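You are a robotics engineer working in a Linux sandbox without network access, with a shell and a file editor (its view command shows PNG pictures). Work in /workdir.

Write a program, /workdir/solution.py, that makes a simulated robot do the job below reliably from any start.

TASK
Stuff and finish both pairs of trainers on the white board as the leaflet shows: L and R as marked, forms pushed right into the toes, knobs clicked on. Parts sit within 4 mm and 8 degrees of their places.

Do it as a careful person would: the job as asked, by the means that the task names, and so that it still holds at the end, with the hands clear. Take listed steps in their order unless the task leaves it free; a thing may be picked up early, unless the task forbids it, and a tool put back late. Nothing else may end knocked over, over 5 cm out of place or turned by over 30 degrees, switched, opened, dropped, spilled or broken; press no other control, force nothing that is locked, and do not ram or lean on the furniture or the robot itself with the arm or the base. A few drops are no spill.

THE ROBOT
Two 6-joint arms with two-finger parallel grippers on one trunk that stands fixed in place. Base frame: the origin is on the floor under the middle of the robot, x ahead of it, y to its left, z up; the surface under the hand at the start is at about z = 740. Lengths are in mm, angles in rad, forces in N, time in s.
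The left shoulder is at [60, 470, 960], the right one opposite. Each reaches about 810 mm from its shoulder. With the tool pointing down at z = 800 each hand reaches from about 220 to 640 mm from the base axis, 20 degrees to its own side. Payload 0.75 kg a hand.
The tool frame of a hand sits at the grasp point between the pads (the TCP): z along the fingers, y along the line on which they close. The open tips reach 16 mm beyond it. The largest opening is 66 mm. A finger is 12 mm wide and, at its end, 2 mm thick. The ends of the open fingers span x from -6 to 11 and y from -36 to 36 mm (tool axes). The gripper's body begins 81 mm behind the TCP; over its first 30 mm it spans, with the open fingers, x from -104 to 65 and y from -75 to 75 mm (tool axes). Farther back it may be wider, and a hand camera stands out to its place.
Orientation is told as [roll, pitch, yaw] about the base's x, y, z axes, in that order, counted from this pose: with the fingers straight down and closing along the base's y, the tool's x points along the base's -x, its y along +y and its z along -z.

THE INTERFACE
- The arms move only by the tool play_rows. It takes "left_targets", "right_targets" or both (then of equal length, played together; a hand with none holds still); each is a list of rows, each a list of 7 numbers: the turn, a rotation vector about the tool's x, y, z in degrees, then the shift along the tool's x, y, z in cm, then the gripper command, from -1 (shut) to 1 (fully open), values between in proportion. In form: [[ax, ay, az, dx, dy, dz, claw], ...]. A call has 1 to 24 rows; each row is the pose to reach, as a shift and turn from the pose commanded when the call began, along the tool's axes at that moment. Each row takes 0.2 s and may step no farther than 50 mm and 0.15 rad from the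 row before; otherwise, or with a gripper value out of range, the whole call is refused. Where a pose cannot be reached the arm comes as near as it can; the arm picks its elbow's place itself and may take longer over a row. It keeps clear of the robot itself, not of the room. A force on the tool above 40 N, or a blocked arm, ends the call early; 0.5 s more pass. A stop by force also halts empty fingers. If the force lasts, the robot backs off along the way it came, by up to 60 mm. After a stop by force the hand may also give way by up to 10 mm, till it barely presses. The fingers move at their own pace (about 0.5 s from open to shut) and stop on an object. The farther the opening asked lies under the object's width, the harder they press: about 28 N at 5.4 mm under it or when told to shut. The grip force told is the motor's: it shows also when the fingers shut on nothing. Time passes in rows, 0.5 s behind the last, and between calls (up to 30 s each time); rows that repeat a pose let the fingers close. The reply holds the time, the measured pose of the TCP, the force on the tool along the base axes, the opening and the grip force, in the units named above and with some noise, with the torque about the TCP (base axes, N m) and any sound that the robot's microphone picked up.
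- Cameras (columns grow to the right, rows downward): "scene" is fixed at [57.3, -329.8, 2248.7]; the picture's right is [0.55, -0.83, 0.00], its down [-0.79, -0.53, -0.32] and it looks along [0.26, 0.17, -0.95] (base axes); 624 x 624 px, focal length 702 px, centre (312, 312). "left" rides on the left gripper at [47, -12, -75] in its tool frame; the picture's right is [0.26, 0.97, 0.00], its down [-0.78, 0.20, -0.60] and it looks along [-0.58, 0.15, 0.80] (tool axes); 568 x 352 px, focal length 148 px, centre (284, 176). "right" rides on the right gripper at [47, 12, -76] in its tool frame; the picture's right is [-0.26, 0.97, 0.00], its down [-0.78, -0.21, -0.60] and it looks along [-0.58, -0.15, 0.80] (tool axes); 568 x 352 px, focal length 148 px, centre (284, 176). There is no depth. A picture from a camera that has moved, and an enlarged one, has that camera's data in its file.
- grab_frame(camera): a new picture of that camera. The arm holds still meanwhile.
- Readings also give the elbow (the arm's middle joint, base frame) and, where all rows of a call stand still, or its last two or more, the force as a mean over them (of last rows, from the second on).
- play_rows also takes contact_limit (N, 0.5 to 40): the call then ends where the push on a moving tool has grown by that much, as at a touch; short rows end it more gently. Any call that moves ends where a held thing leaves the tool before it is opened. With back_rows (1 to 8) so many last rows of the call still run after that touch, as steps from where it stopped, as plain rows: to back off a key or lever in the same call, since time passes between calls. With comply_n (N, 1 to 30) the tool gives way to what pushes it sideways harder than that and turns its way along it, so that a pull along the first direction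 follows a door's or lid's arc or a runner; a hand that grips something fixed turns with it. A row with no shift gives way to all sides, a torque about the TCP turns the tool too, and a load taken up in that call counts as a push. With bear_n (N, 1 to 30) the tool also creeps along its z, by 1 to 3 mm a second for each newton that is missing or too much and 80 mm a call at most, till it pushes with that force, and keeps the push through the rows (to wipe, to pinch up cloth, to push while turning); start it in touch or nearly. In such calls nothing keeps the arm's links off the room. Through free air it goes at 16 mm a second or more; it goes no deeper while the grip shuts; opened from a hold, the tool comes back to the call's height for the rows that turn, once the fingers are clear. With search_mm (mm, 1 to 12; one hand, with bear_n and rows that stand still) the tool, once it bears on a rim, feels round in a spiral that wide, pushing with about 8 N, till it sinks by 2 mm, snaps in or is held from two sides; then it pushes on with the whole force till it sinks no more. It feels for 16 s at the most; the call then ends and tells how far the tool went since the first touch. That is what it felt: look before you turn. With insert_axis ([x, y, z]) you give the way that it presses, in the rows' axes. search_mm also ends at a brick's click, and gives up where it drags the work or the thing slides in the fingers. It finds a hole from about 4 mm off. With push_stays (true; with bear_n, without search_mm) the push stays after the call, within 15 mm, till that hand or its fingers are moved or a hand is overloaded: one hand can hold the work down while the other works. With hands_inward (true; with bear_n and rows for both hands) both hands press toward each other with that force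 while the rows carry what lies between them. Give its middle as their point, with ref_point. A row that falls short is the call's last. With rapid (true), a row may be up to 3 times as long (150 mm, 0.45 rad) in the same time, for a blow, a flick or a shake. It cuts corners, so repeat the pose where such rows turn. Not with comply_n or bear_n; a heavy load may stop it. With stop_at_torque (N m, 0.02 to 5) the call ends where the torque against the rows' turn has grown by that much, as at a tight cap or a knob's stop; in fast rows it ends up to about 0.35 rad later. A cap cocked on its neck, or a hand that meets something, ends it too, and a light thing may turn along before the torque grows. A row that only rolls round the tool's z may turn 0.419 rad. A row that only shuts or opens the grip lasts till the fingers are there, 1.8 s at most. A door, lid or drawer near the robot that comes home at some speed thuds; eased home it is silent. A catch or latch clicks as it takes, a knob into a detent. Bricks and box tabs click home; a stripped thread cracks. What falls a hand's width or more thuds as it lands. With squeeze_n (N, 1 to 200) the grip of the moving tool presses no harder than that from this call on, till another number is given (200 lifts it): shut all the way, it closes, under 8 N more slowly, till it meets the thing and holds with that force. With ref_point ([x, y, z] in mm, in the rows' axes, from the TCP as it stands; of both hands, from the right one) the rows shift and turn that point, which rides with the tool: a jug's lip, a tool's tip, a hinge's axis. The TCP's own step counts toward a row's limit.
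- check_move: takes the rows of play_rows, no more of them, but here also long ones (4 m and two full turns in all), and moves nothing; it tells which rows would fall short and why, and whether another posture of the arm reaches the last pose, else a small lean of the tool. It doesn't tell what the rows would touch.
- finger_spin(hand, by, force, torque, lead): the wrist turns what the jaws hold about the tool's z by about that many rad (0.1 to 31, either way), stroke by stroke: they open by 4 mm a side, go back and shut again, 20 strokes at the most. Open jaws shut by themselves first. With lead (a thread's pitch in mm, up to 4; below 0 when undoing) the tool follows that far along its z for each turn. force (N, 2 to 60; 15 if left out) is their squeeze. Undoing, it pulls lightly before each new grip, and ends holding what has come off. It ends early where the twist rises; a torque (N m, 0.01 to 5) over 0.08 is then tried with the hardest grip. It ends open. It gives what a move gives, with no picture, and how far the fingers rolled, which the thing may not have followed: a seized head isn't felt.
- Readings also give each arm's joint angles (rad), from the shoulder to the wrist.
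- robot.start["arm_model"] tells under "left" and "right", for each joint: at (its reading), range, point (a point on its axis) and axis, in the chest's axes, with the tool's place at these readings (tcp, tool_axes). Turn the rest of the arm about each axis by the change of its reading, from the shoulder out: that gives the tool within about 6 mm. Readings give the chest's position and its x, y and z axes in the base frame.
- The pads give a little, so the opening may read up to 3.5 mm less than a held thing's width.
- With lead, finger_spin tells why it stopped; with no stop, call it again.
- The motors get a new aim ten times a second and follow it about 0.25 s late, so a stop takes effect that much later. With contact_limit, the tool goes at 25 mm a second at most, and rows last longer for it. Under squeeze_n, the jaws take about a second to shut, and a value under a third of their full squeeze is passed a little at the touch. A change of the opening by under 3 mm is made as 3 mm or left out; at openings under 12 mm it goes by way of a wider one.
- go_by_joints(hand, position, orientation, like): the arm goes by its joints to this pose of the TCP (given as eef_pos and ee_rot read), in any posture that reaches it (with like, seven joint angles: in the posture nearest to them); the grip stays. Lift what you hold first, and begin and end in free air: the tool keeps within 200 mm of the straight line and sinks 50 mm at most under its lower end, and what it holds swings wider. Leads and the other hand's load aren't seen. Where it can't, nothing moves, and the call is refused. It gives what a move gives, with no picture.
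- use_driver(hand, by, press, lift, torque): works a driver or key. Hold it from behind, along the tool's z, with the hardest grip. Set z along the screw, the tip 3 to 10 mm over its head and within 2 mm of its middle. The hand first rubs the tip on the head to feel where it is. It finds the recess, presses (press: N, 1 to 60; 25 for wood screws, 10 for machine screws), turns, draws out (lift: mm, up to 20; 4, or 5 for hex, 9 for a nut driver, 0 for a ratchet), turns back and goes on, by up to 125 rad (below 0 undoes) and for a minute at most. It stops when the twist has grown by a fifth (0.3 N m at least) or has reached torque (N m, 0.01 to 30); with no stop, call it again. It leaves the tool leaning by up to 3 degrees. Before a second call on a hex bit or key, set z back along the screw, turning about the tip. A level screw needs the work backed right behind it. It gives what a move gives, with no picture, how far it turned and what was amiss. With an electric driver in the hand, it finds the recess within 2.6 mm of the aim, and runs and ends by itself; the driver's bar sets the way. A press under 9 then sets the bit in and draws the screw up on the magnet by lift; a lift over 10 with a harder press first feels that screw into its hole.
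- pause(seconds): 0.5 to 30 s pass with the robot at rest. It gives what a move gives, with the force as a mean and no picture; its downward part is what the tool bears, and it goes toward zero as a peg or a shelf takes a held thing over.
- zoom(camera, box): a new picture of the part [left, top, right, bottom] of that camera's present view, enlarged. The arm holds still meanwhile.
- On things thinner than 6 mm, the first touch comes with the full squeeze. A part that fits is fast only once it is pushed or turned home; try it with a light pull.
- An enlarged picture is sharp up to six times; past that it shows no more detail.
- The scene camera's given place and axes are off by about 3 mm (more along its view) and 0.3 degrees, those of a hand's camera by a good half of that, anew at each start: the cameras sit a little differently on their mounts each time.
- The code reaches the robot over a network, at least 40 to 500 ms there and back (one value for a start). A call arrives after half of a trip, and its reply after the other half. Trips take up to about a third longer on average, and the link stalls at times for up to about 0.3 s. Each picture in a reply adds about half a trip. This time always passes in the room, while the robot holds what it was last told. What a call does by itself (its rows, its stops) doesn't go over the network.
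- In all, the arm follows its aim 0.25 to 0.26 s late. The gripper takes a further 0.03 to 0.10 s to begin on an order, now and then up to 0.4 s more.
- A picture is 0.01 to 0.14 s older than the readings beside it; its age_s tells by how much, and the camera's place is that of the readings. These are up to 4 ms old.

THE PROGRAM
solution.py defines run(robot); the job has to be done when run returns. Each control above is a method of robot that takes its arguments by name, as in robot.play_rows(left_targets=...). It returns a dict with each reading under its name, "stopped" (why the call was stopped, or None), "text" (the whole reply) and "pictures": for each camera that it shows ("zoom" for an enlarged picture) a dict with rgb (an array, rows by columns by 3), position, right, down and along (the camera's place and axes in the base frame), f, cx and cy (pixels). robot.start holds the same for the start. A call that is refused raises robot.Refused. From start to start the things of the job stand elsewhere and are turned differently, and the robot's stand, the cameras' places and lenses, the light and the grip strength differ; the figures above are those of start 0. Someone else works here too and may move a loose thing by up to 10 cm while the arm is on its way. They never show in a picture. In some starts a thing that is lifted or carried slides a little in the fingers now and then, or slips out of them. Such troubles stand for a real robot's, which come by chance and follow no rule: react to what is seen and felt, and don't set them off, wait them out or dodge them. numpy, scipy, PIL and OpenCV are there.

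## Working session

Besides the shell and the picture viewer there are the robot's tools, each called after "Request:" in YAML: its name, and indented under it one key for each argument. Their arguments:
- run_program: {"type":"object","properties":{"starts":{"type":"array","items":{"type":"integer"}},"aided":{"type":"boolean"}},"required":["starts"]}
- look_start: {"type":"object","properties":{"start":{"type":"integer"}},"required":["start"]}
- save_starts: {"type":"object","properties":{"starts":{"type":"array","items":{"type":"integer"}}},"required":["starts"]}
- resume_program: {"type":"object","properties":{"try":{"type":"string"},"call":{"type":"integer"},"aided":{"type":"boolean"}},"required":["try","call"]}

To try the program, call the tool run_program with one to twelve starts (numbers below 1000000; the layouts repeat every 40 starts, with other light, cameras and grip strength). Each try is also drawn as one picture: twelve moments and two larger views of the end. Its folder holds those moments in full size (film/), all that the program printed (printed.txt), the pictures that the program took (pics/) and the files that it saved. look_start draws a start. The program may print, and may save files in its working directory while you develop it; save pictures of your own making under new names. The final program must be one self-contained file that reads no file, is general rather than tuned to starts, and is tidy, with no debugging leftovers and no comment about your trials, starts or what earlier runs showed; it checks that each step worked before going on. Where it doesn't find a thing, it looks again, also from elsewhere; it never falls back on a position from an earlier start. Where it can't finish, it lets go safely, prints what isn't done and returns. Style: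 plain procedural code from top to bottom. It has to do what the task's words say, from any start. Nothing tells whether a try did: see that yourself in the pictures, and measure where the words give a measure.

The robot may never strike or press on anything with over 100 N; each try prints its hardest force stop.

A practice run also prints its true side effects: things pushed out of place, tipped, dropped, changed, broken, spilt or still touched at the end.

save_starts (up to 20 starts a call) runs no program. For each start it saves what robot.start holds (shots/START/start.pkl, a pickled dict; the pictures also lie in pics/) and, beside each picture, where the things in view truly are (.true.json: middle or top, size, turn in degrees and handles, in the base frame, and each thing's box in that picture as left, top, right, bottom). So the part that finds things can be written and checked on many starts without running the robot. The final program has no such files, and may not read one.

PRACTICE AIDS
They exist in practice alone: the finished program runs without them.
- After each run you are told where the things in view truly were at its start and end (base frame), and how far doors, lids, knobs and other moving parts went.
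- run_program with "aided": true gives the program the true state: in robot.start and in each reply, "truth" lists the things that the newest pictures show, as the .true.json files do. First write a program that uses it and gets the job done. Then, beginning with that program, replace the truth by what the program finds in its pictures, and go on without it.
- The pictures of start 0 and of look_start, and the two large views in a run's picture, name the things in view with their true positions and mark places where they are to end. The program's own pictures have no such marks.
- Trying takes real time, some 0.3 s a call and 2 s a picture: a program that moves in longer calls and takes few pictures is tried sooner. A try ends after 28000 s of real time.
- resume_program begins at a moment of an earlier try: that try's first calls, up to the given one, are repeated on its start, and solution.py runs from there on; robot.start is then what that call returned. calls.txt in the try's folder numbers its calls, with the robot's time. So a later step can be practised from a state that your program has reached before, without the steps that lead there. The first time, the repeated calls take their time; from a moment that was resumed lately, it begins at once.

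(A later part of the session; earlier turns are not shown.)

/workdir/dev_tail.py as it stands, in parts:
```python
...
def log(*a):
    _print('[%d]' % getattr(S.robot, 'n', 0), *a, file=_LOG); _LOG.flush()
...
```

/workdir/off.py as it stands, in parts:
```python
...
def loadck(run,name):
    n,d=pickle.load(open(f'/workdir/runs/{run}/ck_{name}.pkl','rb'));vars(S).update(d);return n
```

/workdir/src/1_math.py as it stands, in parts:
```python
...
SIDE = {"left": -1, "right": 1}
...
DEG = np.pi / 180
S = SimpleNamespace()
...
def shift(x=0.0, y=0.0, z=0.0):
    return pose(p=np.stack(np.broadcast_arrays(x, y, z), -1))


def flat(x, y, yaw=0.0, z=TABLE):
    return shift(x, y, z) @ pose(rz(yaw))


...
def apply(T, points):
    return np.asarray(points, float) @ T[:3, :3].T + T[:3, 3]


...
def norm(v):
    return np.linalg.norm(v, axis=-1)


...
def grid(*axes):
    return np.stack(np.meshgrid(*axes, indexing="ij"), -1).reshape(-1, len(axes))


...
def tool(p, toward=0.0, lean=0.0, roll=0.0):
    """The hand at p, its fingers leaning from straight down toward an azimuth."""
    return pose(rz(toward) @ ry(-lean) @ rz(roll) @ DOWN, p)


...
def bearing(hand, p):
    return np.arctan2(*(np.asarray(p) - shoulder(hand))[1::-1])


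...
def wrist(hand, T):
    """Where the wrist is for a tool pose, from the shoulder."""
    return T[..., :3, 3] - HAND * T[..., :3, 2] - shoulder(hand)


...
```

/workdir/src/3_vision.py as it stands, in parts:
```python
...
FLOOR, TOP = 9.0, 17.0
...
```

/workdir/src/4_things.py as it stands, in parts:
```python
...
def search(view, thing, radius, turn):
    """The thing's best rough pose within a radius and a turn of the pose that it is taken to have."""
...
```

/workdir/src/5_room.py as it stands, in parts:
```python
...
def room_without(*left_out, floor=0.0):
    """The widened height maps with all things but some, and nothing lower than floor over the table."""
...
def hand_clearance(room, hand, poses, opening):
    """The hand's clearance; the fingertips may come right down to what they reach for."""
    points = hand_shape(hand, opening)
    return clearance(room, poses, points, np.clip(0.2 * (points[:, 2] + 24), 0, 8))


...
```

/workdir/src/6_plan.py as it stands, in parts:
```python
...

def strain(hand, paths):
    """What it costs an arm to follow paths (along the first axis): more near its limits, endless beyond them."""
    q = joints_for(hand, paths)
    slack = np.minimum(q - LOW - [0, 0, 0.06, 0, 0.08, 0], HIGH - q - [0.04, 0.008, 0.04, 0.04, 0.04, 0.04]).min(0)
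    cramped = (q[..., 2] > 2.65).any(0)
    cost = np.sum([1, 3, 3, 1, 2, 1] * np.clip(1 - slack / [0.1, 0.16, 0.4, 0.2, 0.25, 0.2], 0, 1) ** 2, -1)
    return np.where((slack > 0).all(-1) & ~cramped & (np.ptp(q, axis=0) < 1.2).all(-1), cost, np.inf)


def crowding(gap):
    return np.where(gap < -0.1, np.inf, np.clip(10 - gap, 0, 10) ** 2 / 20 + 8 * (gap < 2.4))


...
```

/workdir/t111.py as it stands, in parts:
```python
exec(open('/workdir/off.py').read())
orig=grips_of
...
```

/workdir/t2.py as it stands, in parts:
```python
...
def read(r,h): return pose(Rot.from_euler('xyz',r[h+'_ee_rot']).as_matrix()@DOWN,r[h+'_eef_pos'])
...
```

```bash
cd /workdir; cat > t113.py <<'E'
exec(open('/workdir/off.py').read())
import inspect
new=strain
src=open('src/6_plan.py').read(); s=src[src.index('def strain'):src.index('def crowding')].replace('> 2.65','> 9').replace('def strain','def old'); exec(s)
for d in ['079_start249','079_start250','078_start211','078_start201','079_start243']:
    loadck(d,'01'); room=room_without(floor=100); out=[]
    for st in (old,new):
        n=0
        for spot in apply(S.board, grid((-170, -30, 90), np.arange(-520, 521, 130), [0])):
            poses=flat(*spot[:2], np.arange(24) * np.pi / 12) @ tool((-130, 0, 230), 0.0, -10 * DEG)
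            n+=np.isfinite(np.array([st(hand, poses[None]) + crowding(hand_clearance(room, hand, poses, 66) - 5) for hand in SIDE]).min())
        c=[]
        for hand in SIDE:
            middle=apply(S.board, [-30, -40 * SIDE[hand], TOP]); way=bearing(hand, middle); k=0
            for aside, lean, roll in np.array([(0, 35, 0), (55, 35, -10), (0, 12, 70), (-55, 35, 10), (-35, 45, -50), (30, 45, 70),(0, 15, -30), (-30, 25, 0), (30, 25, 0), (0, 20, 30), (-70, 25, 0), (70, 25, 0)]) * DEG:
                T = tool(middle, way + aside, lean, roll) @ shift(z=-165 / np.cos(lean) ** 0.7)
                T = shift(*-max(norm(wrist(hand, T)) - 580, 0) * np.array([np.cos(way), np.sin(way), 0])) @ T
                k+=np.isfinite(st(hand, T[None]))
            c.append(int(k))
        out.append((int(n),c))
    print(d,out)
E
python3 t113.py
```

```text
079_start249 [(26, [12, 11]), (26, [12, 11])]
079_start250 [(26, [11, 12]), (26, [11, 12])]
078_start211 [(27, [11, 11]), (27, [11, 11])]
078_start201 [(27, [11, 11]), (27, [11, 11])]
079_start243 [(23, [12, 12]), (23, [12, 12])]
```

Request:
run_program:
  starts: [20,21,22,23,24,25,26,27,28,29,293,298]
  aided: false

```text
start 20: the program ran to its end; ended at 1882 s after 1125 calls; force stops 0; side effects: none; picture: runs/080_start20/film.png
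truly, at the start (base frame, mm): small black trainer middle [631.0, -221.0, 787.0], turned -84.0 degrees; small shoe form middle [367.0, 506.0, 756.0], turned 173.0 degrees; small black trainer middle [577.0, 545.0, 787.0], turned 128.0 degrees; small shoe form middle [363.0, 368.0, 756.0], turned 60.0 degrees; small orange trainer middle [581.0, 344.0, 787.0], turned -102.0 degrees; small shoe form middle [400.0, -203.0, 756.0], turned 18.0 degrees; small orange trainer middle [576.0, -401.0, 787.0], turned 140.0 degrees; small shoe form middle [378.0, -364.0, 756.0], turned 16.0 degrees; black size ring middle [330.0, 63.0, 747.0], turned -15.0 degrees; orange size ring middle [314.0, 120.0, 747.0], turned 29.0 degrees; yellow lot card middle [367.0, -76.0, 782.0], turned -29.0 degrees; lacing knob middle [350.0, 243.0, 746.0], turned 170.0 degrees; lacing knob middle [409.0, 280.0, 746.0], turned -79.0 degrees; lacing knob middle [366.0, 139.0, 746.0], turned -85.0 degrees; lacing knob middle [393.0, 87.0, 746.0], turned 38.0 degrees; card stand middle [367.0, -76.0, 749.0], turned -29.0 degrees
truly, at the end (base frame, mm): small black trainer middle [540.0, 215.0, 795.0], turned -90.0 degrees; small shoe form middle [586.0, 216.0, 783.0], turned -89.0 degrees; small black trainer middle [540.0, 114.0, 795.0], turned -89.0 degrees; small shoe form middle [582.0, 113.0, 783.0], turned -91.0 degrees; small orange trainer middle [541.0, 15.0, 795.0], turned -90.0 degrees; small shoe form middle [584.0, -87.0, 783.0], turned -92.0 degrees; small orange trainer middle [540.0, -86.0, 795.0], turned -90.0 degrees; small shoe form middle [584.0, 15.0, 783.0], turned -90.0 degrees; black size ring middle [427.0, 164.0, 763.0], turned -14.0 degrees; orange size ring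 middle [427.0, -34.0, 763.0], turned 33.0 degrees; yellow lot card middle [656.0, 64.0, 793.0], turned 90.0 degrees; lacing knob middle [581.0, 215.0, 822.0], turned -100.0 degrees; lacing knob middle [582.0, 16.0, 822.0], turned -58.0 degrees; lacing knob middle [582.0, -86.0, 822.0], turned -91.0 degrees; lacing knob middle [581.0, 114.0, 822.0], turned 39.0 degrees
truly, parts that move: small orange left trainer tongue turns from -40 (shut) to 75 (open) degrees: 0 at the start, -1.1 to 56.7 on the way, 0.1 at the end; small black left trainer tongue turns from -40 (shut) to 75 (open) degrees: 0 at the start, -6.8 to 54.5 on the way, 0.8 at the end; small black right trainer tongue turns from -40 (shut) to 75 (open) degrees: 0 at the start, -2.6 to 54.5 on the way, 0.1 at the end; small orange right trainer tongue turns from -40 (shut) to 75 (open) degrees: 0.4 at the start, -0.3 to 54 on the way, 1 at the end
Trouble: the orange R shoe is not where it was

start 21: the program ran to its end; ended at 1898 s after 998 calls; force stops 0; side effects: none; picture: runs/080_start21/film.png
truly, at the start (base frame, mm): small black trainer middle [605.0, -268.0, 787.0], turned -98.0 degrees; small shoe form middle [389.0, 545.0, 756.0], turned 61.0 degrees; small black trainer middle [459.0, 407.0, 787.0], turned -86.0 degrees; small shoe form middle [356.0, 275.0, 756.0], turned 178.0 degrees; small orange trainer middle [613.0, 276.0, 787.0], turned -94.0 degrees; small shoe form middle [355.0, -283.0, 756.0], turned 1.0 degrees; small orange trainer middle [666.0, -401.0, 787.0], turned -92.0 degrees; small shoe form middle [394.0, -433.0, 756.0], turned -133.0 degrees; black size ring middle [443.0, -202.0, 747.0], turned -101.0 degrees; orange size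 ring middle [307.0, 25.0, 747.0], turned 71.0 degrees; yellow lot card middle [376.0, -161.0, 782.0], turned -2.0 degrees; lacing knob middle [427.0, 235.0, 746.0], turned 132.0 degrees; lacing knob middle [379.0, 144.0, 746.0], turned -71.0 degrees; lacing knob middle [377.0, 91.0, 746.0], turned -50.0 degrees; lacing knob middle [361.0, 13.0, 746.0], turned -79.0 degrees; card stand middle [376.0, -161.0, 749.0], turned -2.0 degrees
truly, at the end (base frame, mm): small black trainer middle [541.0, 164.0, 795.0], turned -90.0 degrees; small shoe form middle [586.0, 166.0, 783.0], turned -88.0 degrees; small black trainer middle [542.0, 65.0, 795.0], turned -91.0 degrees; small shoe form middle [586.0, 64.0, 783.0], turned -93.0 degrees; small orange trainer middle [540.0, -36.0, 795.0], turned -90.0 degrees; small shoe form middle [587.0, -134.0, 783.0], turned -90.0 degrees; small orange trainer middle [540.0, -134.0, 795.0], turned -90.0 degrees; black size ring middle [426.0, 116.0, 763.0], turned -174.0 degrees; orange size ring middle [426.0, -85.0, 763.0], turned -34.0 degrees; yellow lot card middle [656.0, 15.0, 793.0], turned 90.0 degrees; lacing knob middle [583.0, 64.0, 822.0], turned 178.0 degrees; lacing knob middle [582.0, 165.0, 822.0], turned -71.0 degrees; lacing knob middle [581.0, -36.0, 822.0], turned -37.0 degrees; lacing knob middle [582.0, -135.0, 822.0], turned -80.0 degrees
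truly, parts that move: small orange left trainer tongue turns from -40 (shut) to 75 (open) degrees: 0 at the start, -0.3 to 54.3 on the way, 0.7 at the end; small black left trainer tongue turns from -40 (shut) to 75 (open) degrees: 0 at the start, -0.6 to 54.3 on the way, 0.5 at the end; small black right trainer tongue turns from -40 (shut) to 75 (open) degrees: 0 at the start, -1.2 to 53.4 on the way, 0 at the end; small orange right trainer tongue turns from -40 (shut) to 75 (open) degrees: 0 at the start, -0.6 to 54.2 on the way, 0.7 at the end
Trouble: the black L shoe is not where it was

start 22: the program ran to its end; ended at 1633 s after 990 calls; force stops 0; side effects: none; picture: runs/080_start22/film.png
truly, at the start (base frame, mm): small black trainer middle [602.0, -343.0, 787.0], turned -78.0 degrees; small shoe form middle [445.0, 364.0, 756.0], turned -143.0 degrees; small black trainer middle [653.0, 307.0, 787.0], turned -85.0 degrees; small shoe form middle [379.0, 235.0, 756.0], turned 171.0 degrees; small orange trainer middle [578.0, 164.0, 787.0], turned -82.0 degrees; small shoe form middle [397.0, -389.0, 756.0], turned 22.0 degrees; small orange trainer middle [631.0, -525.0, 787.0], turned -108.0 degrees; small shoe form middle [371.0, -581.0, 756.0], turned 38.0 degrees; black size ring middle [394.0, -175.0, 747.0], turned 54.0 degrees; orange size ring middle [335.0, 76.0, 747.0], turned -128.0 degrees; yellow lot card middle [373.0, -247.0, 782.0], turned -5.0 degrees; lacing knob middle [389.0, 58.0, 746.0], turned 6.0 degrees; lacing knob middle [340.0, -102.0, 746.0], turned -131.0 degrees; lacing knob middle [368.0, -3.0, 746.0], turned -83.0 degrees; lacing knob middle [302.0, -206.0, 746.0], turned -54.0 degrees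; card stand middle [373.0, -247.0, 749.0], turned -5.0 degrees
truly, at the end (base frame, mm): small black trainer middle [540.0, 65.0, 795.0], turned -90.0 degrees; small shoe form middle [584.0, 63.0, 783.0], turned -92.0 degrees; small black trainer middle [540.0, -35.0, 795.0], turned -90.0 degrees; small shoe form middle [584.0, -34.0, 783.0], turned -88.0 degrees; small orange trainer middle [540.0, -135.0, 795.0], turned -90.0 degrees; small shoe form middle [585.0, -135.0, 783.0], turned -87.0 degrees; small orange trainer middle [540.0, -234.0, 795.0], turned -91.0 degrees; black size ring middle [426.0, 15.0, 763.0], turned 72.0 degrees; orange size ring middle [426.0, -184.0, 763.0], turned -143.0 degrees; yellow lot card middle [656.0, -85.0, 793.0], turned -90.0 degrees; lacing knob middle [581.0, 65.0, 822.0], turned -53.0 degrees; lacing knob middle [581.0, -135.0, 822.0], turned -131.0 degrees; lacing knob middle [582.0, -236.0, 822.0], turned -84.0 degrees; lacing knob middle [581.0, -35.0, 822.0], turned 38.0 degrees
truly, parts that move: small orange left trainer tongue turns from -40 (shut) to 75 (open) degrees: 0 at the start, -0.3 to 53.8 on the way, 0.9 at the end; small black left trainer tongue turns from -40 (shut) to 75 (open) degrees: 0 at the start, -1.2 to 47.1 on the way, 0.6 at the end; small black right trainer tongue turns from -40 (shut) to 75 (open) degrees: 0 at the start, -0.4 to 57.1 on the way, 0.7 at the end; small orange right trainer tongue turns from -40 (shut) to 75 (open) degrees: 0 at the start, -0.3 to 54.6 on the way, 0.9 at the end
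Trouble: something keeps the hand from the orange L shoe

start 23: the program ran to its end; ended at 1994 s after 1023 calls; force stops 0; side effects: none; picture: runs/080_start23/film.png
truly, at the start (base frame, mm): small black trainer middle [557.0, -346.0, 787.0], turned -100.0 degrees; small shoe form middle [424.0, 423.0, 756.0], turned 76.0 degrees; small black trainer middle [639.0, 389.0, 787.0], turned 20.0 degrees; small shoe form middle [384.0, 306.0, 756.0], turned -53.0 degrees; small orange trainer middle [555.0, 179.0, 787.0], turned -81.0 degrees; small shoe form middle [356.0, -363.0, 756.0], turned 3.0 degrees; small orange trainer middle [608.0, -567.0, 787.0], turned 138.0 degrees; small shoe form middle [435.0, -506.0, 756.0], turned 8.0 degrees; black size ring middle [335.0, -207.0, 747.0], turned -73.0 degrees; orange size ring middle [384.0, -132.0, 747.0], turned -109.0 degrees; yellow lot card middle [365.0, -261.0, 782.0], turned 7.0 degrees; lacing knob middle [374.0, 104.0, 746.0], turned -58.0 degrees; lacing knob middle [369.0, 40.0, 746.0], turned -79.0 degrees; lacing knob middle [373.0, -20.0, 746.0], turned -101.0 degrees; lacing knob middle [388.0, -187.0, 746.0], turned 51.0 degrees; card stand middle [365.0, -261.0, 749.0], turned 7.0 degrees
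truly, at the end (base frame, mm): small black trainer middle [540.0, 64.0, 795.0], turned -91.0 degrees; small shoe form middle [584.0, -33.0, 783.0], turned -90.0 degrees; small black trainer middle [540.0, -35.0, 795.0], turned -89.0 degrees; small shoe form middle [582.0, 62.0, 783.0], turned -93.0 degrees; small orange trainer middle [540.0, -135.0, 795.0], turned -90.0 degrees; small shoe form middle [585.0, -235.0, 783.0], turned -93.0 degrees; small orange trainer middle [540.0, -235.0, 795.0], turned -90.0 degrees; small shoe form middle [585.0, -135.0, 783.0], turned -88.0 degrees; black size ring middle [427.0, 15.0, 763.0], turned 0.0 degrees; orange size ring middle [426.0, -184.0, 763.0], turned -124.0 degrees; yellow lot card middle [656.0, -86.0, 793.0], turned 90.0 degrees; lacing knob middle [581.0, -35.0, 822.0], turned -64.0 degrees; lacing knob middle [581.0, 63.0, 822.0], turned -122.0 degrees; lacing knob middle [581.0, -135.0, 822.0], turned -87.0 degrees; lacing knob middle [581.0, -236.0, 822.0], turned -128.0 degrees
truly, parts that move: small orange left trainer tongue turns from -40 (shut) to 75 (open) degrees: 0 at the start, -0.3 to 54.1 on the way, 0.9 at the end; small black left trainer tongue turns from -40 (shut) to 75 (open) degrees: 0 at the start, -1.2 to 55.3 on the way, 0.3 at the end; small orange right trainer tongue turns from -40 (shut) to 75 (open) degrees: 0 at the start, -0.3 to 53.6 on the way, 0.6 at the end; small black right trainer tongue turns from -40 (shut) to 75 (open) degrees: 0 at the start, -0.3 to 53.9 on the way, 0.4 at the end

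start 24: the program ran to its end; ended at 1812 s after 863 calls; force stops 0; side effects: none; picture: runs/080_start24/film.png
truly, at the start (base frame, mm): small black trainer middle [517.0, -249.0, 787.0], turned -76.0 degrees; small shoe form middle [332.0, 511.0, 756.0], turned 159.0 degrees; small black trainer middle [530.0, 526.0, 787.0], turned 77.0 degrees; small shoe form middle [389.0, 371.0, 756.0], turned 159.0 degrees; small orange trainer middle [591.0, 362.0, 787.0], turned 108.0 degrees; small shoe form middle [303.0, -154.0, 756.0], turned 1.0 degrees; small orange trainer middle [496.0, -426.0, 787.0], turned -87.0 degrees; small shoe form middle [325.0, -316.0, 756.0], turned 16.0 degrees; black size ring middle [330.0, 242.0, 747.0], turned -102.0 degrees; orange size ring middle [285.0, 23.0, 747.0], turned -51.0 degrees; yellow lot card middle [305.0, -49.0, 782.0], turned -25.0 degrees; lacing knob middle [292.0, 319.0, 746.0], turned -108.0 degrees; lacing knob middle [304.0, 174.0, 746.0], turned 153.0 degrees; lacing knob middle [275.0, 110.0, 746.0], turned 140.0 degrees; lacing knob middle [336.0, 30.0, 746.0], turned -91.0 degrees; card stand middle [305.0, -49.0, 749.0], turned -25.0 degrees
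truly, at the end (base frame, mm): small black trainer middle [491.0, 215.0, 795.0], turned -90.0 degrees; small shoe form middle [532.0, 114.0, 783.0], turned -93.0 degrees; small black trainer middle [489.0, 116.0, 795.0], turned -91.0 degrees; small shoe form middle [536.0, 215.0, 783.0], turned -88.0 degrees; small orange trainer middle [491.0, 15.0, 795.0], turned -91.0 degrees; small shoe form middle [536.0, -86.0, 783.0], turned -91.0 degrees; small orange trainer middle [491.0, -86.0, 795.0], turned -89.0 degrees; small shoe form middle [538.0, 12.0, 783.0], turned -93.0 degrees; black size ring middle [377.0, 165.0, 763.0], turned -116.0 degrees; orange size ring middle [376.0, -36.0, 763.0], turned 52.0 degrees; yellow lot card middle [604.0, 66.0, 794.0], turned 90.0 degrees; lacing knob middle [532.0, 14.0, 822.0], turned 163.0 degrees; lacing knob middle [530.0, 115.0, 822.0], turned 20.0 degrees; lacing knob middle [532.0, -86.0, 822.0], turned 139.0 degrees; lacing knob middle [532.0, 215.0, 822.0], turned -91.0 degrees
truly, parts that move: small orange left trainer tongue turns from -40 (shut) to 75 (open) degrees: 0 at the start, -0.9 to 52.2 on the way, 0.7 at the end; small black left trainer tongue turns from -40 (shut) to 75 (open) degrees: 0 at the start, -1.2 to 54.5 on the way, 0.8 at the end; small black right trainer tongue turns from -40 (shut) to 75 (open) degrees: 0 at the start, -0.3 to 54.4 on the way, 0.9 at the end; small orange right trainer tongue turns from -40 (shut) to 75 (open) degrees: 0 at the start, -0.4 to 54.6 on the way, 0.6 at the end

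start 25: the program ran to its end; ended at 1540 s after 1015 calls; force stops 0; side effects: none; picture: runs/080_start25/film.png
truly, at the start (base frame, mm): small black trainer middle [537.0, -193.0, 787.0], turned -89.0 degrees; small shoe form middle [323.0, 486.0, 756.0], turned -155.0 degrees; small black trainer middle [581.0, 482.0, 787.0], turned 92.0 degrees; small shoe form middle [386.0, 349.0, 756.0], turned -162.0 degrees; small orange trainer middle [600.0, 348.0, 787.0], turned -104.0 degrees; small shoe form middle [323.0, -203.0, 756.0], turned 2.0 degrees; small orange trainer middle [511.0, -371.0, 787.0], turned -111.0 degrees; small shoe form middle [310.0, -353.0, 756.0], turned 5.0 degrees; black size ring middle [332.0, -40.0, 747.0], turned -77.0 degrees; orange size ring middle [306.0, 14.0, 747.0], turned 166.0 degrees; yellow lot card middle [302.0, -115.0, 782.0], turned -1.0 degrees; lacing knob middle [334.0, 224.0, 746.0], turned -104.0 degrees; lacing knob middle [289.0, 166.0, 746.0], turned -101.0 degrees; lacing knob middle [337.0, 133.0, 746.0], turned 12.0 degrees; lacing knob middle [306.0, 70.0, 746.0], turned -52.0 degrees; card stand middle [302.0, -115.0, 749.0], turned -1.0 degrees
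truly, at the end (base frame, mm): small black trainer middle [490.0, 215.0, 795.0], turned -89.0 degrees; small shoe form middle [534.0, 115.0, 783.0], turned -95.0 degrees; small black trainer middle [490.0, 116.0, 795.0], turned -91.0 degrees; small shoe form middle [536.0, 216.0, 783.0], turned -88.0 degrees; small orange trainer middle [489.0, 16.0, 795.0], turned -90.0 degrees; small shoe form middle [535.0, -83.0, 783.0], turned -89.0 degrees; small orange trainer middle [491.0, -84.0, 795.0], turned -90.0 degrees; small shoe form middle [533.0, 15.0, 783.0], turned -91.0 degrees; black size ring middle [377.0, 164.0, 763.0], turned -62.0 degrees; orange size ring middle [377.0, -34.0, 763.0], turned 159.0 degrees; yellow lot card middle [606.0, 66.0, 793.0], turned 90.0 degrees; lacing knob middle [530.0, 16.0, 822.0], turned -174.0 degrees; lacing knob middle [531.0, 216.0, 822.0], turned -101.0 degrees; lacing knob middle [531.0, 115.0, 822.0], turned 10.0 degrees; lacing knob middle [532.0, -84.0, 822.0], turned -23.0 degrees
truly, parts that move: small orange left trainer tongue turns from -40 (shut) to 75 (open) degrees: 0 at the start, 0 to 54.6 on the way, 0.8 at the end; small black left trainer tongue turns from -40 (shut) to 75 (open) degrees: 0 at the start, -0.3 to 54.4 on the way, 0.8 at the end; small black right trainer tongue turns from -40 (shut) to 75 (open) degrees: 0 at the start, -2.6 to 54.6 on the way, 0.6 at the end; small orange right trainer tongue turns from -40 (shut) to 75 (open) degrees: 0 at the start, -1.5 to 54.4 on the way, 0.6 at the end

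start 26: the program ran to its end; ended at 1685 s after 1053 calls; force stops 0; side effects: none; picture: runs/080_start26/film.png
truly, at the start (base frame, mm): small black trainer middle [627.0, -325.0, 787.0], turned -78.0 degrees; small shoe form middle [488.0, 384.0, 756.0], turned -165.0 degrees; small black trainer middle [667.0, 398.0, 787.0], turned -87.0 degrees; small shoe form middle [384.0, 263.0, 756.0], turned 170.0 degrees; small orange trainer middle [579.0, 219.0, 787.0], turned -95.0 degrees; small shoe form middle [404.0, -295.0, 756.0], turned 123.0 degrees; small orange trainer middle [630.0, -500.0, 787.0], turned 120.0 degrees; small shoe form middle [426.0, -469.0, 756.0], turned -126.0 degrees; black size ring middle [369.0, -143.0, 747.0], turned -96.0 degrees; orange size ring middle [384.0, -89.0, 747.0], turned 73.0 degrees; yellow lot card middle [354.0, -202.0, 782.0], turned -4.0 degrees; lacing knob middle [391.0, 151.0, 746.0], turned 47.0 degrees; lacing knob middle [386.0, 96.0, 746.0], turned -79.0 degrees; lacing knob middle [395.0, 7.0, 746.0], turned 61.0 degrees; lacing knob middle [336.0, -34.0, 746.0], turned 156.0 degrees; small orange left trainer tongue middle [581.0, 219.0, 805.0], turned to 0.0 degrees (shut -40.0, open 75.0)
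truly, at the end (base frame, mm): small black trainer middle [540.0, 113.0, 795.0], turned -89.0 degrees; small shoe form middle [584.0, 116.0, 783.0], turned -90.0 degrees; small black trainer middle [541.0, 17.0, 795.0], turned -91.0 degrees; small shoe form middle [587.0, 15.0, 783.0], turned -93.0 degrees; small orange trainer middle [540.0, -87.0, 795.0], turned -89.0 degrees; small shoe form middle [585.0, -85.0, 783.0], turned -89.0 degrees; small orange trainer middle [540.0, -184.0, 795.0], turned -91.0 degrees; black size ring middle [427.0, 64.0, 763.0], turned -71.0 degrees; orange size ring middle [427.0, -135.0, 763.0], turned 74.0 degrees; yellow lot card middle [658.0, -37.0, 794.0], turned -90.0 degrees; lacing knob middle [581.0, 114.0, 822.0], turned 46.0 degrees; lacing knob middle [582.0, 15.0, 822.0], turned -120.0 degrees; lacing knob middle [581.0, -185.0, 822.0], turned 61.0 degrees; lacing knob middle [581.0, -86.0, 822.0], turned 83.0 degrees
truly, parts that move: small orange left trainer tongue turns from -40 (shut) to 75 (open) degrees: 0 at the start, -0.7 to 53.9 on the way, 0.4 at the end; small black left trainer tongue turns from -40 (shut) to 75 (open) degrees: 0 at the start, -2.5 to 54.5 on the way, 0.4 at the end; small black right trainer tongue turns from -40 (shut) to 75 (open) degrees: 0 at the start, -0.4 to 55.7 on the way, 0.6 at the end; small orange right trainer tongue turns from -40 (shut) to 75 (open) degrees: 0 at the start, -0.3 to 54.2 on the way, 0.7 at the end
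Trouble: the form is not where it was

start 27: the program ran to its end; ended at 1798 s after 912 calls; force stops 0; side effects: none; picture: runs/080_start27/film.png
truly, at the start (base frame, mm): small black trainer middle [495.0, -202.0, 787.0], turned -101.0 degrees; small shoe form middle [331.0, 627.0, 756.0], turned -23.0 degrees; small black trainer middle [650.0, 578.0, 787.0], turned -145.0 degrees; small shoe form middle [257.0, 380.0, 756.0], turned 170.0 degrees; small orange trainer middle [432.0, 373.0, 787.0], turned -87.0 degrees; small shoe form middle [306.0, -167.0, 756.0], turned 3.0 degrees; small orange trainer middle [535.0, -348.0, 787.0], turned 79.0 degrees; small shoe form middle [340.0, -397.0, 756.0], turned 140.0 degrees; black size ring middle [212.0, 139.0, 747.0], turned 175.0 degrees; orange size ring middle [295.0, 55.0, 747.0], turned -96.0 degrees; yellow lot card middle [253.0, 0.0, 782.0], turned 2.0 degrees; lacing knob middle [231.0, 293.0, 746.0], turned -97.0 degrees; lacing knob middle [294.0, 266.0, 746.0], turned -82.0 degrees; lacing knob middle [287.0, 174.0, 746.0], turned 3.0 degrees; lacing knob middle [236.0, 223.0, 746.0], turned -71.0 degrees; small black left trainer tongue middle [497.0, -202.0, 805.0], turned to 0.0 degrees (shut -40.0, open 75.0)
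truly, at the end (base frame, mm): small black trainer middle [441.0, 264.0, 795.0], turned -90.0 degrees; small shoe form middle [486.0, 265.0, 783.0], turned -90.0 degrees; small black trainer middle [440.0, 166.0, 795.0], turned -90.0 degrees; small shoe form middle [485.0, 165.0, 783.0], turned -91.0 degrees; small orange trainer middle [441.0, 64.0, 795.0], turned -90.0 degrees; small shoe form middle [486.0, 65.0, 783.0], turned -88.0 degrees; small orange trainer middle [440.0, -36.0, 795.0], turned -90.0 degrees; black size ring middle [326.0, 215.0, 763.0], turned 2.0 degrees; orange size ring middle [326.0, 15.0, 763.0], turned -94.0 degrees; yellow lot card middle [556.0, 116.0, 793.0], turned 90.0 degrees; lacing knob middle [481.0, 165.0, 822.0], turned -96.0 degrees; lacing knob middle [481.0, -36.0, 822.0], turned -153.0 degrees; lacing knob middle [482.0, 65.0, 822.0], turned 3.0 degrees; lacing knob middle [482.0, 265.0, 822.0], turned -72.0 degrees
truly, parts that move: small black left trainer tongue turns from -40 (shut) to 75 (open) degrees: 0 at the start, -0.3 to 54.5 on the way, 1 at the end; small orange left trainer tongue turns from -40 (shut) to 75 (open) degrees: 0 at the start, -0.2 to 53.1 on the way, 1.2 at the end; small black right trainer tongue turns from -40 (shut) to 75 (open) degrees: 0 at the start, -0.3 to 52.7 on the way, 0.8 at the end; small orange right trainer tongue turns from -40 (shut) to 75 (open) degrees: 0 at the start, -0.3 to 53.9 on the way, 0.5 at the end
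Trouble: the form is not where it was

start 28: the program ran to its end; ended at 2179 s after 1194 calls; force stops 0; side effects: none; picture: runs/080_start28/film.png
truly, at the start (base frame, mm): small black trainer middle [572.0, -307.0, 787.0], turned -79.0 degrees; small shoe form middle [387.0, 420.0, 756.0], turned 154.0 degrees; small black trainer middle [662.0, 426.0, 787.0], turned 148.0 degrees; small shoe form middle [371.0, 220.0, 756.0], turned 174.0 degrees; small orange trainer middle [557.0, 231.0, 787.0], turned -82.0 degrees; small shoe form middle [371.0, -313.0, 756.0], turned 21.0 degrees; small orange trainer middle [515.0, -508.0, 787.0], turned 19.0 degrees; small shoe form middle [373.0, -534.0, 756.0], turned -28.0 degrees; black size ring middle [380.0, -47.0, 747.0], turned 6.0 degrees; orange size ring middle [374.0, -113.0, 747.0], turned 153.0 degrees; yellow lot card middle [364.0, -206.0, 782.0], turned 8.0 degrees; lacing knob middle [358.0, 135.0, 746.0], turned -90.0 degrees; lacing knob middle [382.0, 88.0, 746.0], turned 177.0 degrees; lacing knob middle [390.0, 24.0, 746.0], turned -141.0 degrees; lacing knob middle [322.0, -100.0, 746.0], turned -151.0 degrees; small orange left trainer tongue middle [559.0, 232.0, 805.0], turned to 0.0 degrees (shut -40.0, open 75.0)
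truly, at the end (base frame, mm): small black trainer middle [541.0, 116.0, 795.0], turned -90.0 degrees; small shoe form middle [584.0, 13.0, 783.0], turned -91.0 degrees; small black trainer middle [540.0, 15.0, 795.0], turned -90.0 degrees; small shoe form middle [584.0, 114.0, 783.0], turned -93.0 degrees; small orange trainer middle [540.0, -86.0, 795.0], turned -89.0 degrees; small shoe form middle [585.0, -184.0, 783.0], turned -88.0 degrees; small orange trainer middle [540.0, -184.0, 795.0], turned -91.0 degrees; black size ring middle [427.0, 64.0, 763.0], turned 21.0 degrees; orange size ring middle [427.0, -135.0, 763.0], turned 153.0 degrees; yellow lot card middle [658.0, -36.0, 794.0], turned 90.0 degrees; lacing knob middle [581.0, 15.0, 822.0], turned 169.0 degrees; lacing knob middle [582.0, 116.0, 822.0], turned 103.0 degrees; lacing knob middle [581.0, -184.0, 822.0], turned -142.0 degrees; lacing knob middle [581.0, -85.0, 822.0], turned -122.0 degrees
truly, parts that move: small orange left trainer tongue turns from -40 (shut) to 75 (open) degrees: 0 at the start, -0.3 to 54.2 on the way, 0.3 at the end; small black left trainer tongue turns from -40 (shut) to 75 (open) degrees: 0 at the start, -5.1 to 54.2 on the way, -0.5 at the end; small orange right trainer tongue turns from -40 (shut) to 75 (open) degrees: 0 at the start, -0.3 to 54.5 on the way, 0.2 at the end; small black right trainer tongue turns from -40 (shut) to 75 (open) degrees: 0 at the start, -5.1 to 59.5 on the way, 0.3 at the end
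Trouble: the orange R shoe is not where it was
Trouble: the left arm was stopped: stopped in row 2 (left hand): the held thing left the tool; the commanded pose is now the measured one

start 29: the program ran to its end; ended at 1655 s after 1040 calls; force stops 0; side effects: none; picture: runs/080_start29/film.png
truly, at the start (base frame, mm): small black trainer middle [497.0, -217.0, 787.0], turned -87.0 degrees; small shoe form middle [346.0, 451.0, 756.0], turned -104.0 degrees; small black trainer middle [502.0, 542.0, 787.0], turned 24.0 degrees; small shoe form middle [286.0, 330.0, 756.0], turned -38.0 degrees; small orange trainer middle [554.0, 332.0, 787.0], turned -86.0 degrees; small shoe form middle [317.0, -177.0, 756.0], turned 4.0 degrees; small orange trainer middle [589.0, -406.0, 787.0], turned 32.0 degrees; small shoe form middle [379.0, -340.0, 756.0], turned -33.0 degrees; black size ring middle [267.0, 19.0, 747.0], turned -22.0 degrees; orange size ring middle [342.0, 45.0, 747.0], turned 21.0 degrees; yellow lot card middle [324.0, -71.0, 782.0], turned 11.0 degrees; lacing knob middle [304.0, 242.0, 746.0], turned -97.0 degrees; lacing knob middle [325.0, 127.0, 746.0], turned -34.0 degrees; lacing knob middle [268.0, 119.0, 746.0], turned 179.0 degrees; lacing knob middle [292.0, 76.0, 746.0], turned 2.0 degrees; small black left trainer tongue middle [499.0, -216.0, 805.0], turned to 0.0 degrees (shut -40.0, open 75.0)
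truly, at the end (base frame, mm): small black trainer middle [490.0, 214.0, 795.0], turned -89.0 degrees; small shoe form middle [536.0, 215.0, 783.0], turned -88.0 degrees; small black trainer middle [491.0, 116.0, 795.0], turned -92.0 degrees; small shoe form middle [537.0, 114.0, 783.0], turned -94.0 degrees; small orange trainer middle [490.0, 14.0, 795.0], turned -90.0 degrees; small shoe form middle [536.0, 14.0, 783.0], turned -88.0 degrees; small orange trainer middle [490.0, -85.0, 795.0], turned -89.0 degrees; small shoe form middle [535.0, -86.0, 783.0], turned -90.0 degrees; black size ring middle [378.0, 165.0, 763.0], turned 104.0 degrees; orange size ring middle [377.0, -36.0, 763.0], turned 22.0 degrees; yellow lot card middle [606.0, 66.0, 793.0], turned 90.0 degrees; lacing knob middle [531.0, 15.0, 822.0], turned -169.0 degrees; lacing knob middle [532.0, 114.0, 822.0], turned -34.0 degrees; lacing knob middle [531.0, 214.0, 822.0], turned -178.0 degrees; lacing knob middle [531.0, -85.0, 822.0], turned 20.0 degrees
truly, parts that move: small black left trainer tongue turns from -40 (shut) to 75 (open) degrees: 0 at the start, -7 to 54.1 on the way, 1.2 at the end; small orange left trainer tongue turns from -40 (shut) to 75 (open) degrees: 0 at the start, -0.2 to 52.7 on the way, 0.4 at the end; small black right trainer tongue turns from -40 (shut) to 75 (open) degrees: 0 at the start, -0.5 to 54.1 on the way, 0.8 at the end; small orange right trainer tongue turns from -40 (shut) to 75 (open) degrees: 0 at the start, -2 to 54.6 on the way, -0.5 at the end
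Trouble: the left arm was stopped: stopped in row 4 (left hand): the held thing left the tool; the commanded pose is now the measured one
Trouble: the left arm was stopped: stopped in row 4 (left hand): the held thing left the tool; the commanded pose is now the measured one

start 293: the program ran to its end; ended at 1585 s after 1046 calls; force stops 0; side effects: none; picture: runs/080_start293/film.png
truly, at the start (base frame, mm): small black trainer middle [564.0, -136.0, 787.0], turned -94.0 degrees; small shoe form middle [372.0, 548.0, 756.0], turned -29.0 degrees; small black trainer middle [601.0, 597.0, 787.0], turned -126.0 degrees; small shoe form middle [365.0, 394.0, 756.0], turned -85.0 degrees; small orange trainer middle [577.0, 393.0, 787.0], turned -105.0 degrees; small shoe form middle [386.0, -168.0, 756.0], turned -3.0 degrees; small orange trainer middle [618.0, -348.0, 787.0], turned 162.0 degrees; small shoe form middle [461.0, -306.0, 756.0], turned 52.0 degrees; black size ring middle [327.0, 24.0, 747.0], turned -58.0 degrees; orange size ring middle [344.0, 90.0, 747.0], turned 43.0 degrees; yellow lot card middle [366.0, -57.0, 782.0], turned 1.0 degrees; lacing knob middle [380.0, 315.0, 746.0], turned 23.0 degrees; lacing knob middle [364.0, 234.0, 746.0], turned 50.0 degrees; lacing knob middle [392.0, 150.0, 746.0], turned 110.0 degrees; lacing knob middle [375.0, 36.0, 746.0], turned -179.0 degrees; card stand middle [366.0, -57.0, 749.0], turned 1.0 degrees
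truly, at the end (base frame, mm): small black trainer middle [539.0, 266.0, 795.0], turned -91.0 degrees; small shoe form middle [584.0, 266.0, 783.0], turned -89.0 degrees; small black trainer middle [540.0, 166.0, 795.0], turned -90.0 degrees; small shoe form middle [585.0, 165.0, 783.0], turned -93.0 degrees; small orange trainer middle [540.0, 65.0, 795.0], turned -89.0 degrees; small shoe form middle [581.0, 66.0, 783.0], turned -90.0 degrees; small orange trainer middle [541.0, -35.0, 795.0], turned -92.0 degrees; small shoe form middle [584.0, -36.0, 783.0], turned -91.0 degrees; black size ring middle [427.0, 215.0, 763.0], turned -58.0 degrees; orange size ring middle [427.0, 15.0, 763.0], turned -1.0 degrees; yellow lot card middle [659.0, 116.0, 793.0], turned 90.0 degrees; lacing knob middle [581.0, 66.0, 822.0], turned -50.0 degrees; lacing knob middle [581.0, 265.0, 822.0], turned 51.0 degrees; lacing knob middle [581.0, 165.0, 822.0], turned 109.0 degrees; lacing knob middle [582.0, -36.0, 822.0], turned -140.0 degrees
truly, parts that move: small orange left trainer tongue turns from -40 (shut) to 75 (open) degrees: 0 at the start, -1.2 to 55.4 on the way, -0.2 at the end; small black left trainer tongue turns from -40 (shut) to 75 (open) degrees: 0 at the start, -3.9 to 54.5 on the way, 0.8 at the end; small black right trainer tongue turns from -40 (shut) to 75 (open) degrees: 0 at the start, -0.7 to 54.8 on the way, 0.7 at the end; small orange right trainer tongue turns from -40 (shut) to 75 (open) degrees: 0 at the start, -2.5 to 54 on the way, 0.7 at the end

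start 298: the program ran to its end; ended at 2016 s after 1282 calls; force stops 0; side effects: none; picture: runs/080_start298/film.png
truly, at the start (base frame, mm): small black trainer middle [606.0, -330.0, 787.0], turned -85.0 degrees; small shoe form middle [409.0, 402.0, 756.0], turned -6.0 degrees; small black trainer middle [617.0, 422.0, 787.0], turned 173.0 degrees; small shoe form middle [423.0, 249.0, 756.0], turned 176.0 degrees; small orange trainer middle [587.0, 236.0, 787.0], turned -97.0 degrees; small shoe form middle [409.0, -315.0, 756.0], turned 0.0 degrees; small orange trainer middle [602.0, -488.0, 787.0], turned 73.0 degrees; small shoe form middle [406.0, -453.0, 756.0], turned 49.0 degrees; black size ring middle [378.0, -123.0, 747.0], turned -177.0 degrees; orange size ring middle [434.0, -84.0, 747.0], turned -72.0 degrees; yellow lot card middle [426.0, -186.0, 782.0], turned -3.0 degrees; lacing knob middle [424.0, 149.0, 746.0], turned -121.0 degrees; lacing knob middle [442.0, 39.0, 746.0], turned -110.0 degrees; lacing knob middle [382.0, 77.0, 746.0], turned 136.0 degrees; lacing knob middle [388.0, 16.0, 746.0], turned -34.0 degrees; small black left trainer tongue middle [608.0, -329.0, 805.0], turned to 0.0 degrees (shut -40.0, open 75.0)
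truly, at the end (base frame, mm): small black trainer middle [591.0, 116.0, 795.0], turned -90.0 degrees; small shoe form middle [637.0, 115.0, 783.0], turned -91.0 degrees; small black trainer middle [590.0, 17.0, 795.0], turned -92.0 degrees; small shoe form middle [635.0, 19.0, 783.0], turned -91.0 degrees; small orange trainer middle [591.0, -85.0, 795.0], turned -90.0 degrees; small shoe form middle [637.0, -85.0, 783.0], turned -89.0 degrees; small orange trainer middle [589.0, -185.0, 795.0], turned -91.0 degrees; small shoe form middle [635.0, -187.0, 783.0], turned -91.0 degrees; black size ring middle [477.0, 65.0, 763.0], turned -60.0 degrees; orange size ring middle [477.0, -135.0, 763.0], turned -90.0 degrees; yellow lot card middle [706.0, -35.0, 793.0], turned 90.0 degrees; lacing knob middle [631.0, 15.0, 822.0], turned 168.0 degrees; lacing knob middle [632.0, 116.0, 822.0], turned -153.0 degrees; lacing knob middle [631.0, -187.0, 822.0], turned 75.0 degrees; lacing knob middle [632.0, -85.0, 822.0], turned -36.0 degrees
truly, parts that move: small black left trainer tongue turns from -40 (shut) to 75 (open) degrees: 0 at the start, -1.4 to 53.7 on the way, 0.3 at the end; small orange left trainer tongue turns from -40 (shut) to 75 (open) degrees: 0 at the start, -8 to 55.3 on the way, 0.4 at the end; small black right trainer tongue turns from -40 (shut) to 75 (open) degrees: 0 at the start, -2.2 to 54.7 on the way, 0.5 at the end; small orange right trainer tongue turns from -40 (shut) to 75 (open) degrees: 0 at the start, -0.3 to 54.5 on the way, 0.7 at the end
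Trouble: the form is not where it was
Trouble: the form is not where it was
```

```bash
cd /workdir; cp -r src bak/src_13; for s in 20 21 22 23 24 25 26 27 28 29 293 298; do f=runs/080_start$s/log.txt; echo -n "$s: "; grep -B1 "pushed True" $f | grep RESULT | awk '{print $4}' | tr '\n' ' '; echo -n " | deepest "; grep "pushed True" $f | sed 's/.*next \[ *//' | awk '{printf "%.1f ", $1+0.5}'; echo -n " | "; grep -c "pushed" $f; done; cat t105.py
```

```text
20: 46.2,1.3,1.9 44.3,-1.1,-1.6 45.5,-0.5,-0.6 45.3,-1.0,-1.1  | deepest -9.4 -10.0 -10.6 -11.5  | 11
21: 46.2,0.6,2.9 44.6,-1.7,-1.2 45.2,1.1,1.4 47.0,0.7,0.1  | deepest -9.8 -10.4 -9.0 -8.5  | 8
22: 45.1,-1.3,-0.7 45.0,1.6,2.9 46.0,0.4,3.2 44.4,-2.6,1.4  | deepest -9.0 -9.6 -9.5 -10.7  | 12
23: 44.4,-0.5,-1.1 47.3,-0.1,-0.9 45.6,0.3,2.8 47.0,1.4,-2.9  | deepest -10.1 -9.1 -8.2 -8.0  | 8
24: 46.9,0.1,2.3 44.0,-1.4,-1.5 48.0,-1.6,-1.4 45.5,-0.9,-1.6  | deepest -8.4 -10.3 -8.4 -9.5  | 8
25: 45.7,1.1,1.2 46.3,0.9,-4.7 45.2,-1.7,-0.0 45.1,1.4,0.9  | deepest -9.4 -10.2 -9.0 -8.3  | 9
26: 46.1,0.8,-1.1 47.3,0.0,-0.9 45.3,1.9,0.7 46.4,-0.2,-1.7  | deepest -9.5 -8.9 -9.2 -9.8  | 9
27: 45.8,1.8,-0.3 46.8,0.5,-2.7 45.9,0.3,2.0 46.7,1.1,-0.0  | deepest -10.2 -8.9 -9.8 -8.2  | 10
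28: 46.7,-0.7,-1.4 44.4,-0.9,-0.5 46.4,0.6,1.8 46.5,1.9,2.8  | deepest -9.3 -9.3 -8.5 -8.7  | 9
29: 46.8,0.6,1.9 46.6,0.2,-2.5 46.3,0.1,3.1 45.8,-0.5,-1.6  | deepest -9.0 -8.6 -8.7 -9.5  | 8
293: 45.0,1.0,2.0 46.1,-0.7,-2.2 44.6,1.5,1.9 44.2,0.9,1.2  | deepest -10.0 -9.6 -10.9 -9.8  | 8
298: 45.8,-1.7,-0.8 False 47.7,0.1,1.5 45.0,-1.0,0.1  | deepest -10.1 -9.6 -7.1 -7.9  | 13
import glob,re,sys,numpy as np,pickle
np.set_printoptions(precision=2,suppress=True,linewidth=200)
rows=[];first=[]
for run in sys.argv[1:]:
  for f in sorted(glob.glob('runs/%s_*/log.txt'%run)):
    L=open(f).read().split('\n'); bay=None; res=None; prev=None;hand=None
    for l in L:
        m=re.search(r'STEP \d+ push_form \((\d)',l)
        if m: bay=int(m.group(1)); seen=None; prev=None
        m=re.search(r'fingers \S+ (left|right)',l)
        if m: hand=m.group(1)
        m=re.search(r'RESULT seen (\S+) shoe \((\S+) (\S+) .*form \[\s*(\S+)\s+(\S+)\s.*yaw (\S+)',l)
        if m:
            o=1 if bay%2==0 else -1
            res=np.array((float(m.group(4)),o*float(m.group(5)),o*float(m.group(6))))
            if m.group(1)!='False': seen=np.array([float(x) for x in m.group(1).split(',')])*[1,o,o]
        if ' pushed ' in l and res is not None:
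            t=np.array([[float(x) for x in p.split(',')] for p in l.split('next')[0].split()[3:]])
            nx=[float(x) for x in l.split('next')[1].strip(' []').split()]
            cur=dict(T=res,S=seen,tip=t[-7:,0].max(),ty=o*t[-7:,1],nx=nx,o=o,done='True' in l,name=f.split('/')[1]+' %d'%bay,hand=hand,bay=bay)
            if prev is not None: rows.append((prev,cur))
            else: first.append(cur)
            prev=cur; res=None; seen=None
pickle.dump((first,rows),open('w/push.pkl','wb'))
print(len(first),len(rows))
F=np.array([c['T'] for c in first]); print('first',F.mean(0),F.std(0))
E=np.array([c['S']-c['T'] for c in first+[r[1] for r in rows] if c['S'] is not None]); print('seen-true',E.mean(0),E.std(0))
X=np.array([[1,p['T'][1],p['T'][2],p['nx'][2],c['T'][0]-p['T'][0]] for p,c in rows]); 
for k,n in ((1,'y'),(2,'yaw')):
    Y=np.array([c['T'][k] for p,c in rows]); b=np.linalg.lstsq(X,Y,rcond=None)[0]; print(n,'1,y1,yaw1,drift,dx',b,'res',(Y-X@b).std(),'raw',Y.mean(),Y.std())
X=np.array([[1,p['T'][0]-40,p['nx'][1]-p['tip'],p['nx'][2]] for p,c in rows]);Y=np.array([c['T'][0] for p,c in rows]); b=np.linalg.lstsq(X,Y,rcond=None)[0]; print('x: 1,x1-40,dcmd,drift',b,(Y-X@b).std(),Y.mean(),Y.std())
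X=np.array([[1,p['T'][0]-40,c['tip']-p['tip']] for p,c in rows]); b=np.linalg.lstsq(X,Y,rcond=None)[0]; print('x: 1,x1-40,dtip',b,(Y-X@b).std())
d=np.array([c['tip']-p['nx'][1] for p,c in rows]);print('tip-cmd',d.mean(),d.std())
D=np.array([c['T'] for p,c in rows if c['done']]); print('done',len(D),D.mean(0),D.std(0),np.sort(np.hypot(D[:,0]-45.3,D[:,1]))[-12:])
```

```bash
cd /workdir; cat > t114.py <<'E'
import glob,re,sys,numpy as np
np.set_printoptions(precision=2,suppress=True,linewidth=200)
N={'black L':0,'black R':1,'orange L':2,'orange R':3}; rows=[]
for run in sys.argv[1:]:
  for f in sorted(glob.glob('runs/%s_*/log.txt'%run)):
    res={};seen={};end={};aft={};step=None;lifts={b:0 for b in range(4)};deep={}
    for l in open(f):
        m=re.search(r'STEP \d+ (\w+) \((\d)',l)
        if m: bay=int(m[2]); step=m[1]
        m=re.search(r'RESULT seen (\S+) shoe .*form \[\s*(\S+)\s+(\S+)\s',l)
        if m: res[bay]=(float(m[2]),float(m[3])); seen[bay]=[float(x) for x in m[1].split(',')][:2] if m[1]!='False' else (np.nan,np.nan); lifts[bay]=0
        m=re.search(r'pushed True.*next \[\s*(\S+)',l)
        if m: deep[bay]=float(m[1])+.5
        if 'let go' in l and step=='seat_shoe': lifts[bay]+=1
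        m=re.search(r'END (\w+ \w) shoe .*form \[\s*(\S+)\s+(\S+)\s',l)
        if m: end[N[m[1]]]=(float(m[2]),float(m[3]))
    for b in end:
        if b in res and b in deep: rows.append((*seen[b],*res[b],*end[b],lifts[b],b,deep[b]))
R=np.array(rows); print(len(R))
print('seen-true',np.nanmean(R[:,:2]-R[:,2:4],0),np.nanstd(R[:,:2]-R[:,2:4],0))
print('end-push',(R[:,4:6]-R[:,2:4]).mean(0),(R[:,4:6]-R[:,2:4]).std(0), np.sort(R[:,4]-R[:,2])[:8])
for k in range(1,6): s=R[:,6]==k; print(k,s.sum(),(R[s,4]-R[s,2]).mean())
print('end',R[:,4].mean(),R[:,4].std(),np.sort(R[:,4]))
ok=np.isfinite(R[:,0]); X=np.c_[np.ones(ok.sum()),R[ok,0]-45.3,R[ok,8]+9.5]; b=np.linalg.lstsq(X,R[ok,4],rcond=None)[0]; print(b,(R[ok,4]-X@b).std())
for b in range(4): s=R[:,7]==b; print(b,np.nanmean(R[s,:2]-R[s,4:6],0),np.nanstd(R[s,:2]-R[s,4:6],0))
E
python3 t114.py 078; python3 t114.py 075 | head -3
```

```text
48
seen-true [0.11 0.  ] [0.57 0.68]
end-push [-0.74 -0.2 ] [0.89 0.91] [-3.  -3.  -2.1 -2.1 -2.  -2.  -2.  -2. ]
1 5 -1.6
2 17 -0.4764705882352942
3 12 -0.8333333333333334
4 3 -1.0
5 7 -0.6000000000000004
end 44.770833333333336 1.100181487553556 [42.  43.  43.  43.  43.1 44.  44.  44.  44.  44.  44.  44.  44.  44.  44.  44.  44.  44.  44.  44.  44.  44.9 45.  45.  45.  45.  45.  45.  45.  45.  45.  45.  45.  45.  46.  46.  46.  46.  46.
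 46.  46.  46.  46.  46.  46.  46.  47.  47. ]
[44.45  0.84 -0.15] 0.7579934999106466
0 [1.   0.59] [0.44 0.81]
1 [ 1.23 -0.1 ] [0.84 1.37]
2 [0.78 0.76] [0.91 0.44]
3 [ 0.47 -0.31] [0.73 0.96]
41
seen-true [0.65 0.21] [1.96 1.09]
end-push [-0.72  0.01] [0.92 0.95] [-2.9 -2.  -2.  -2.  -2.  -1.9 -1.9 -1.2]
```

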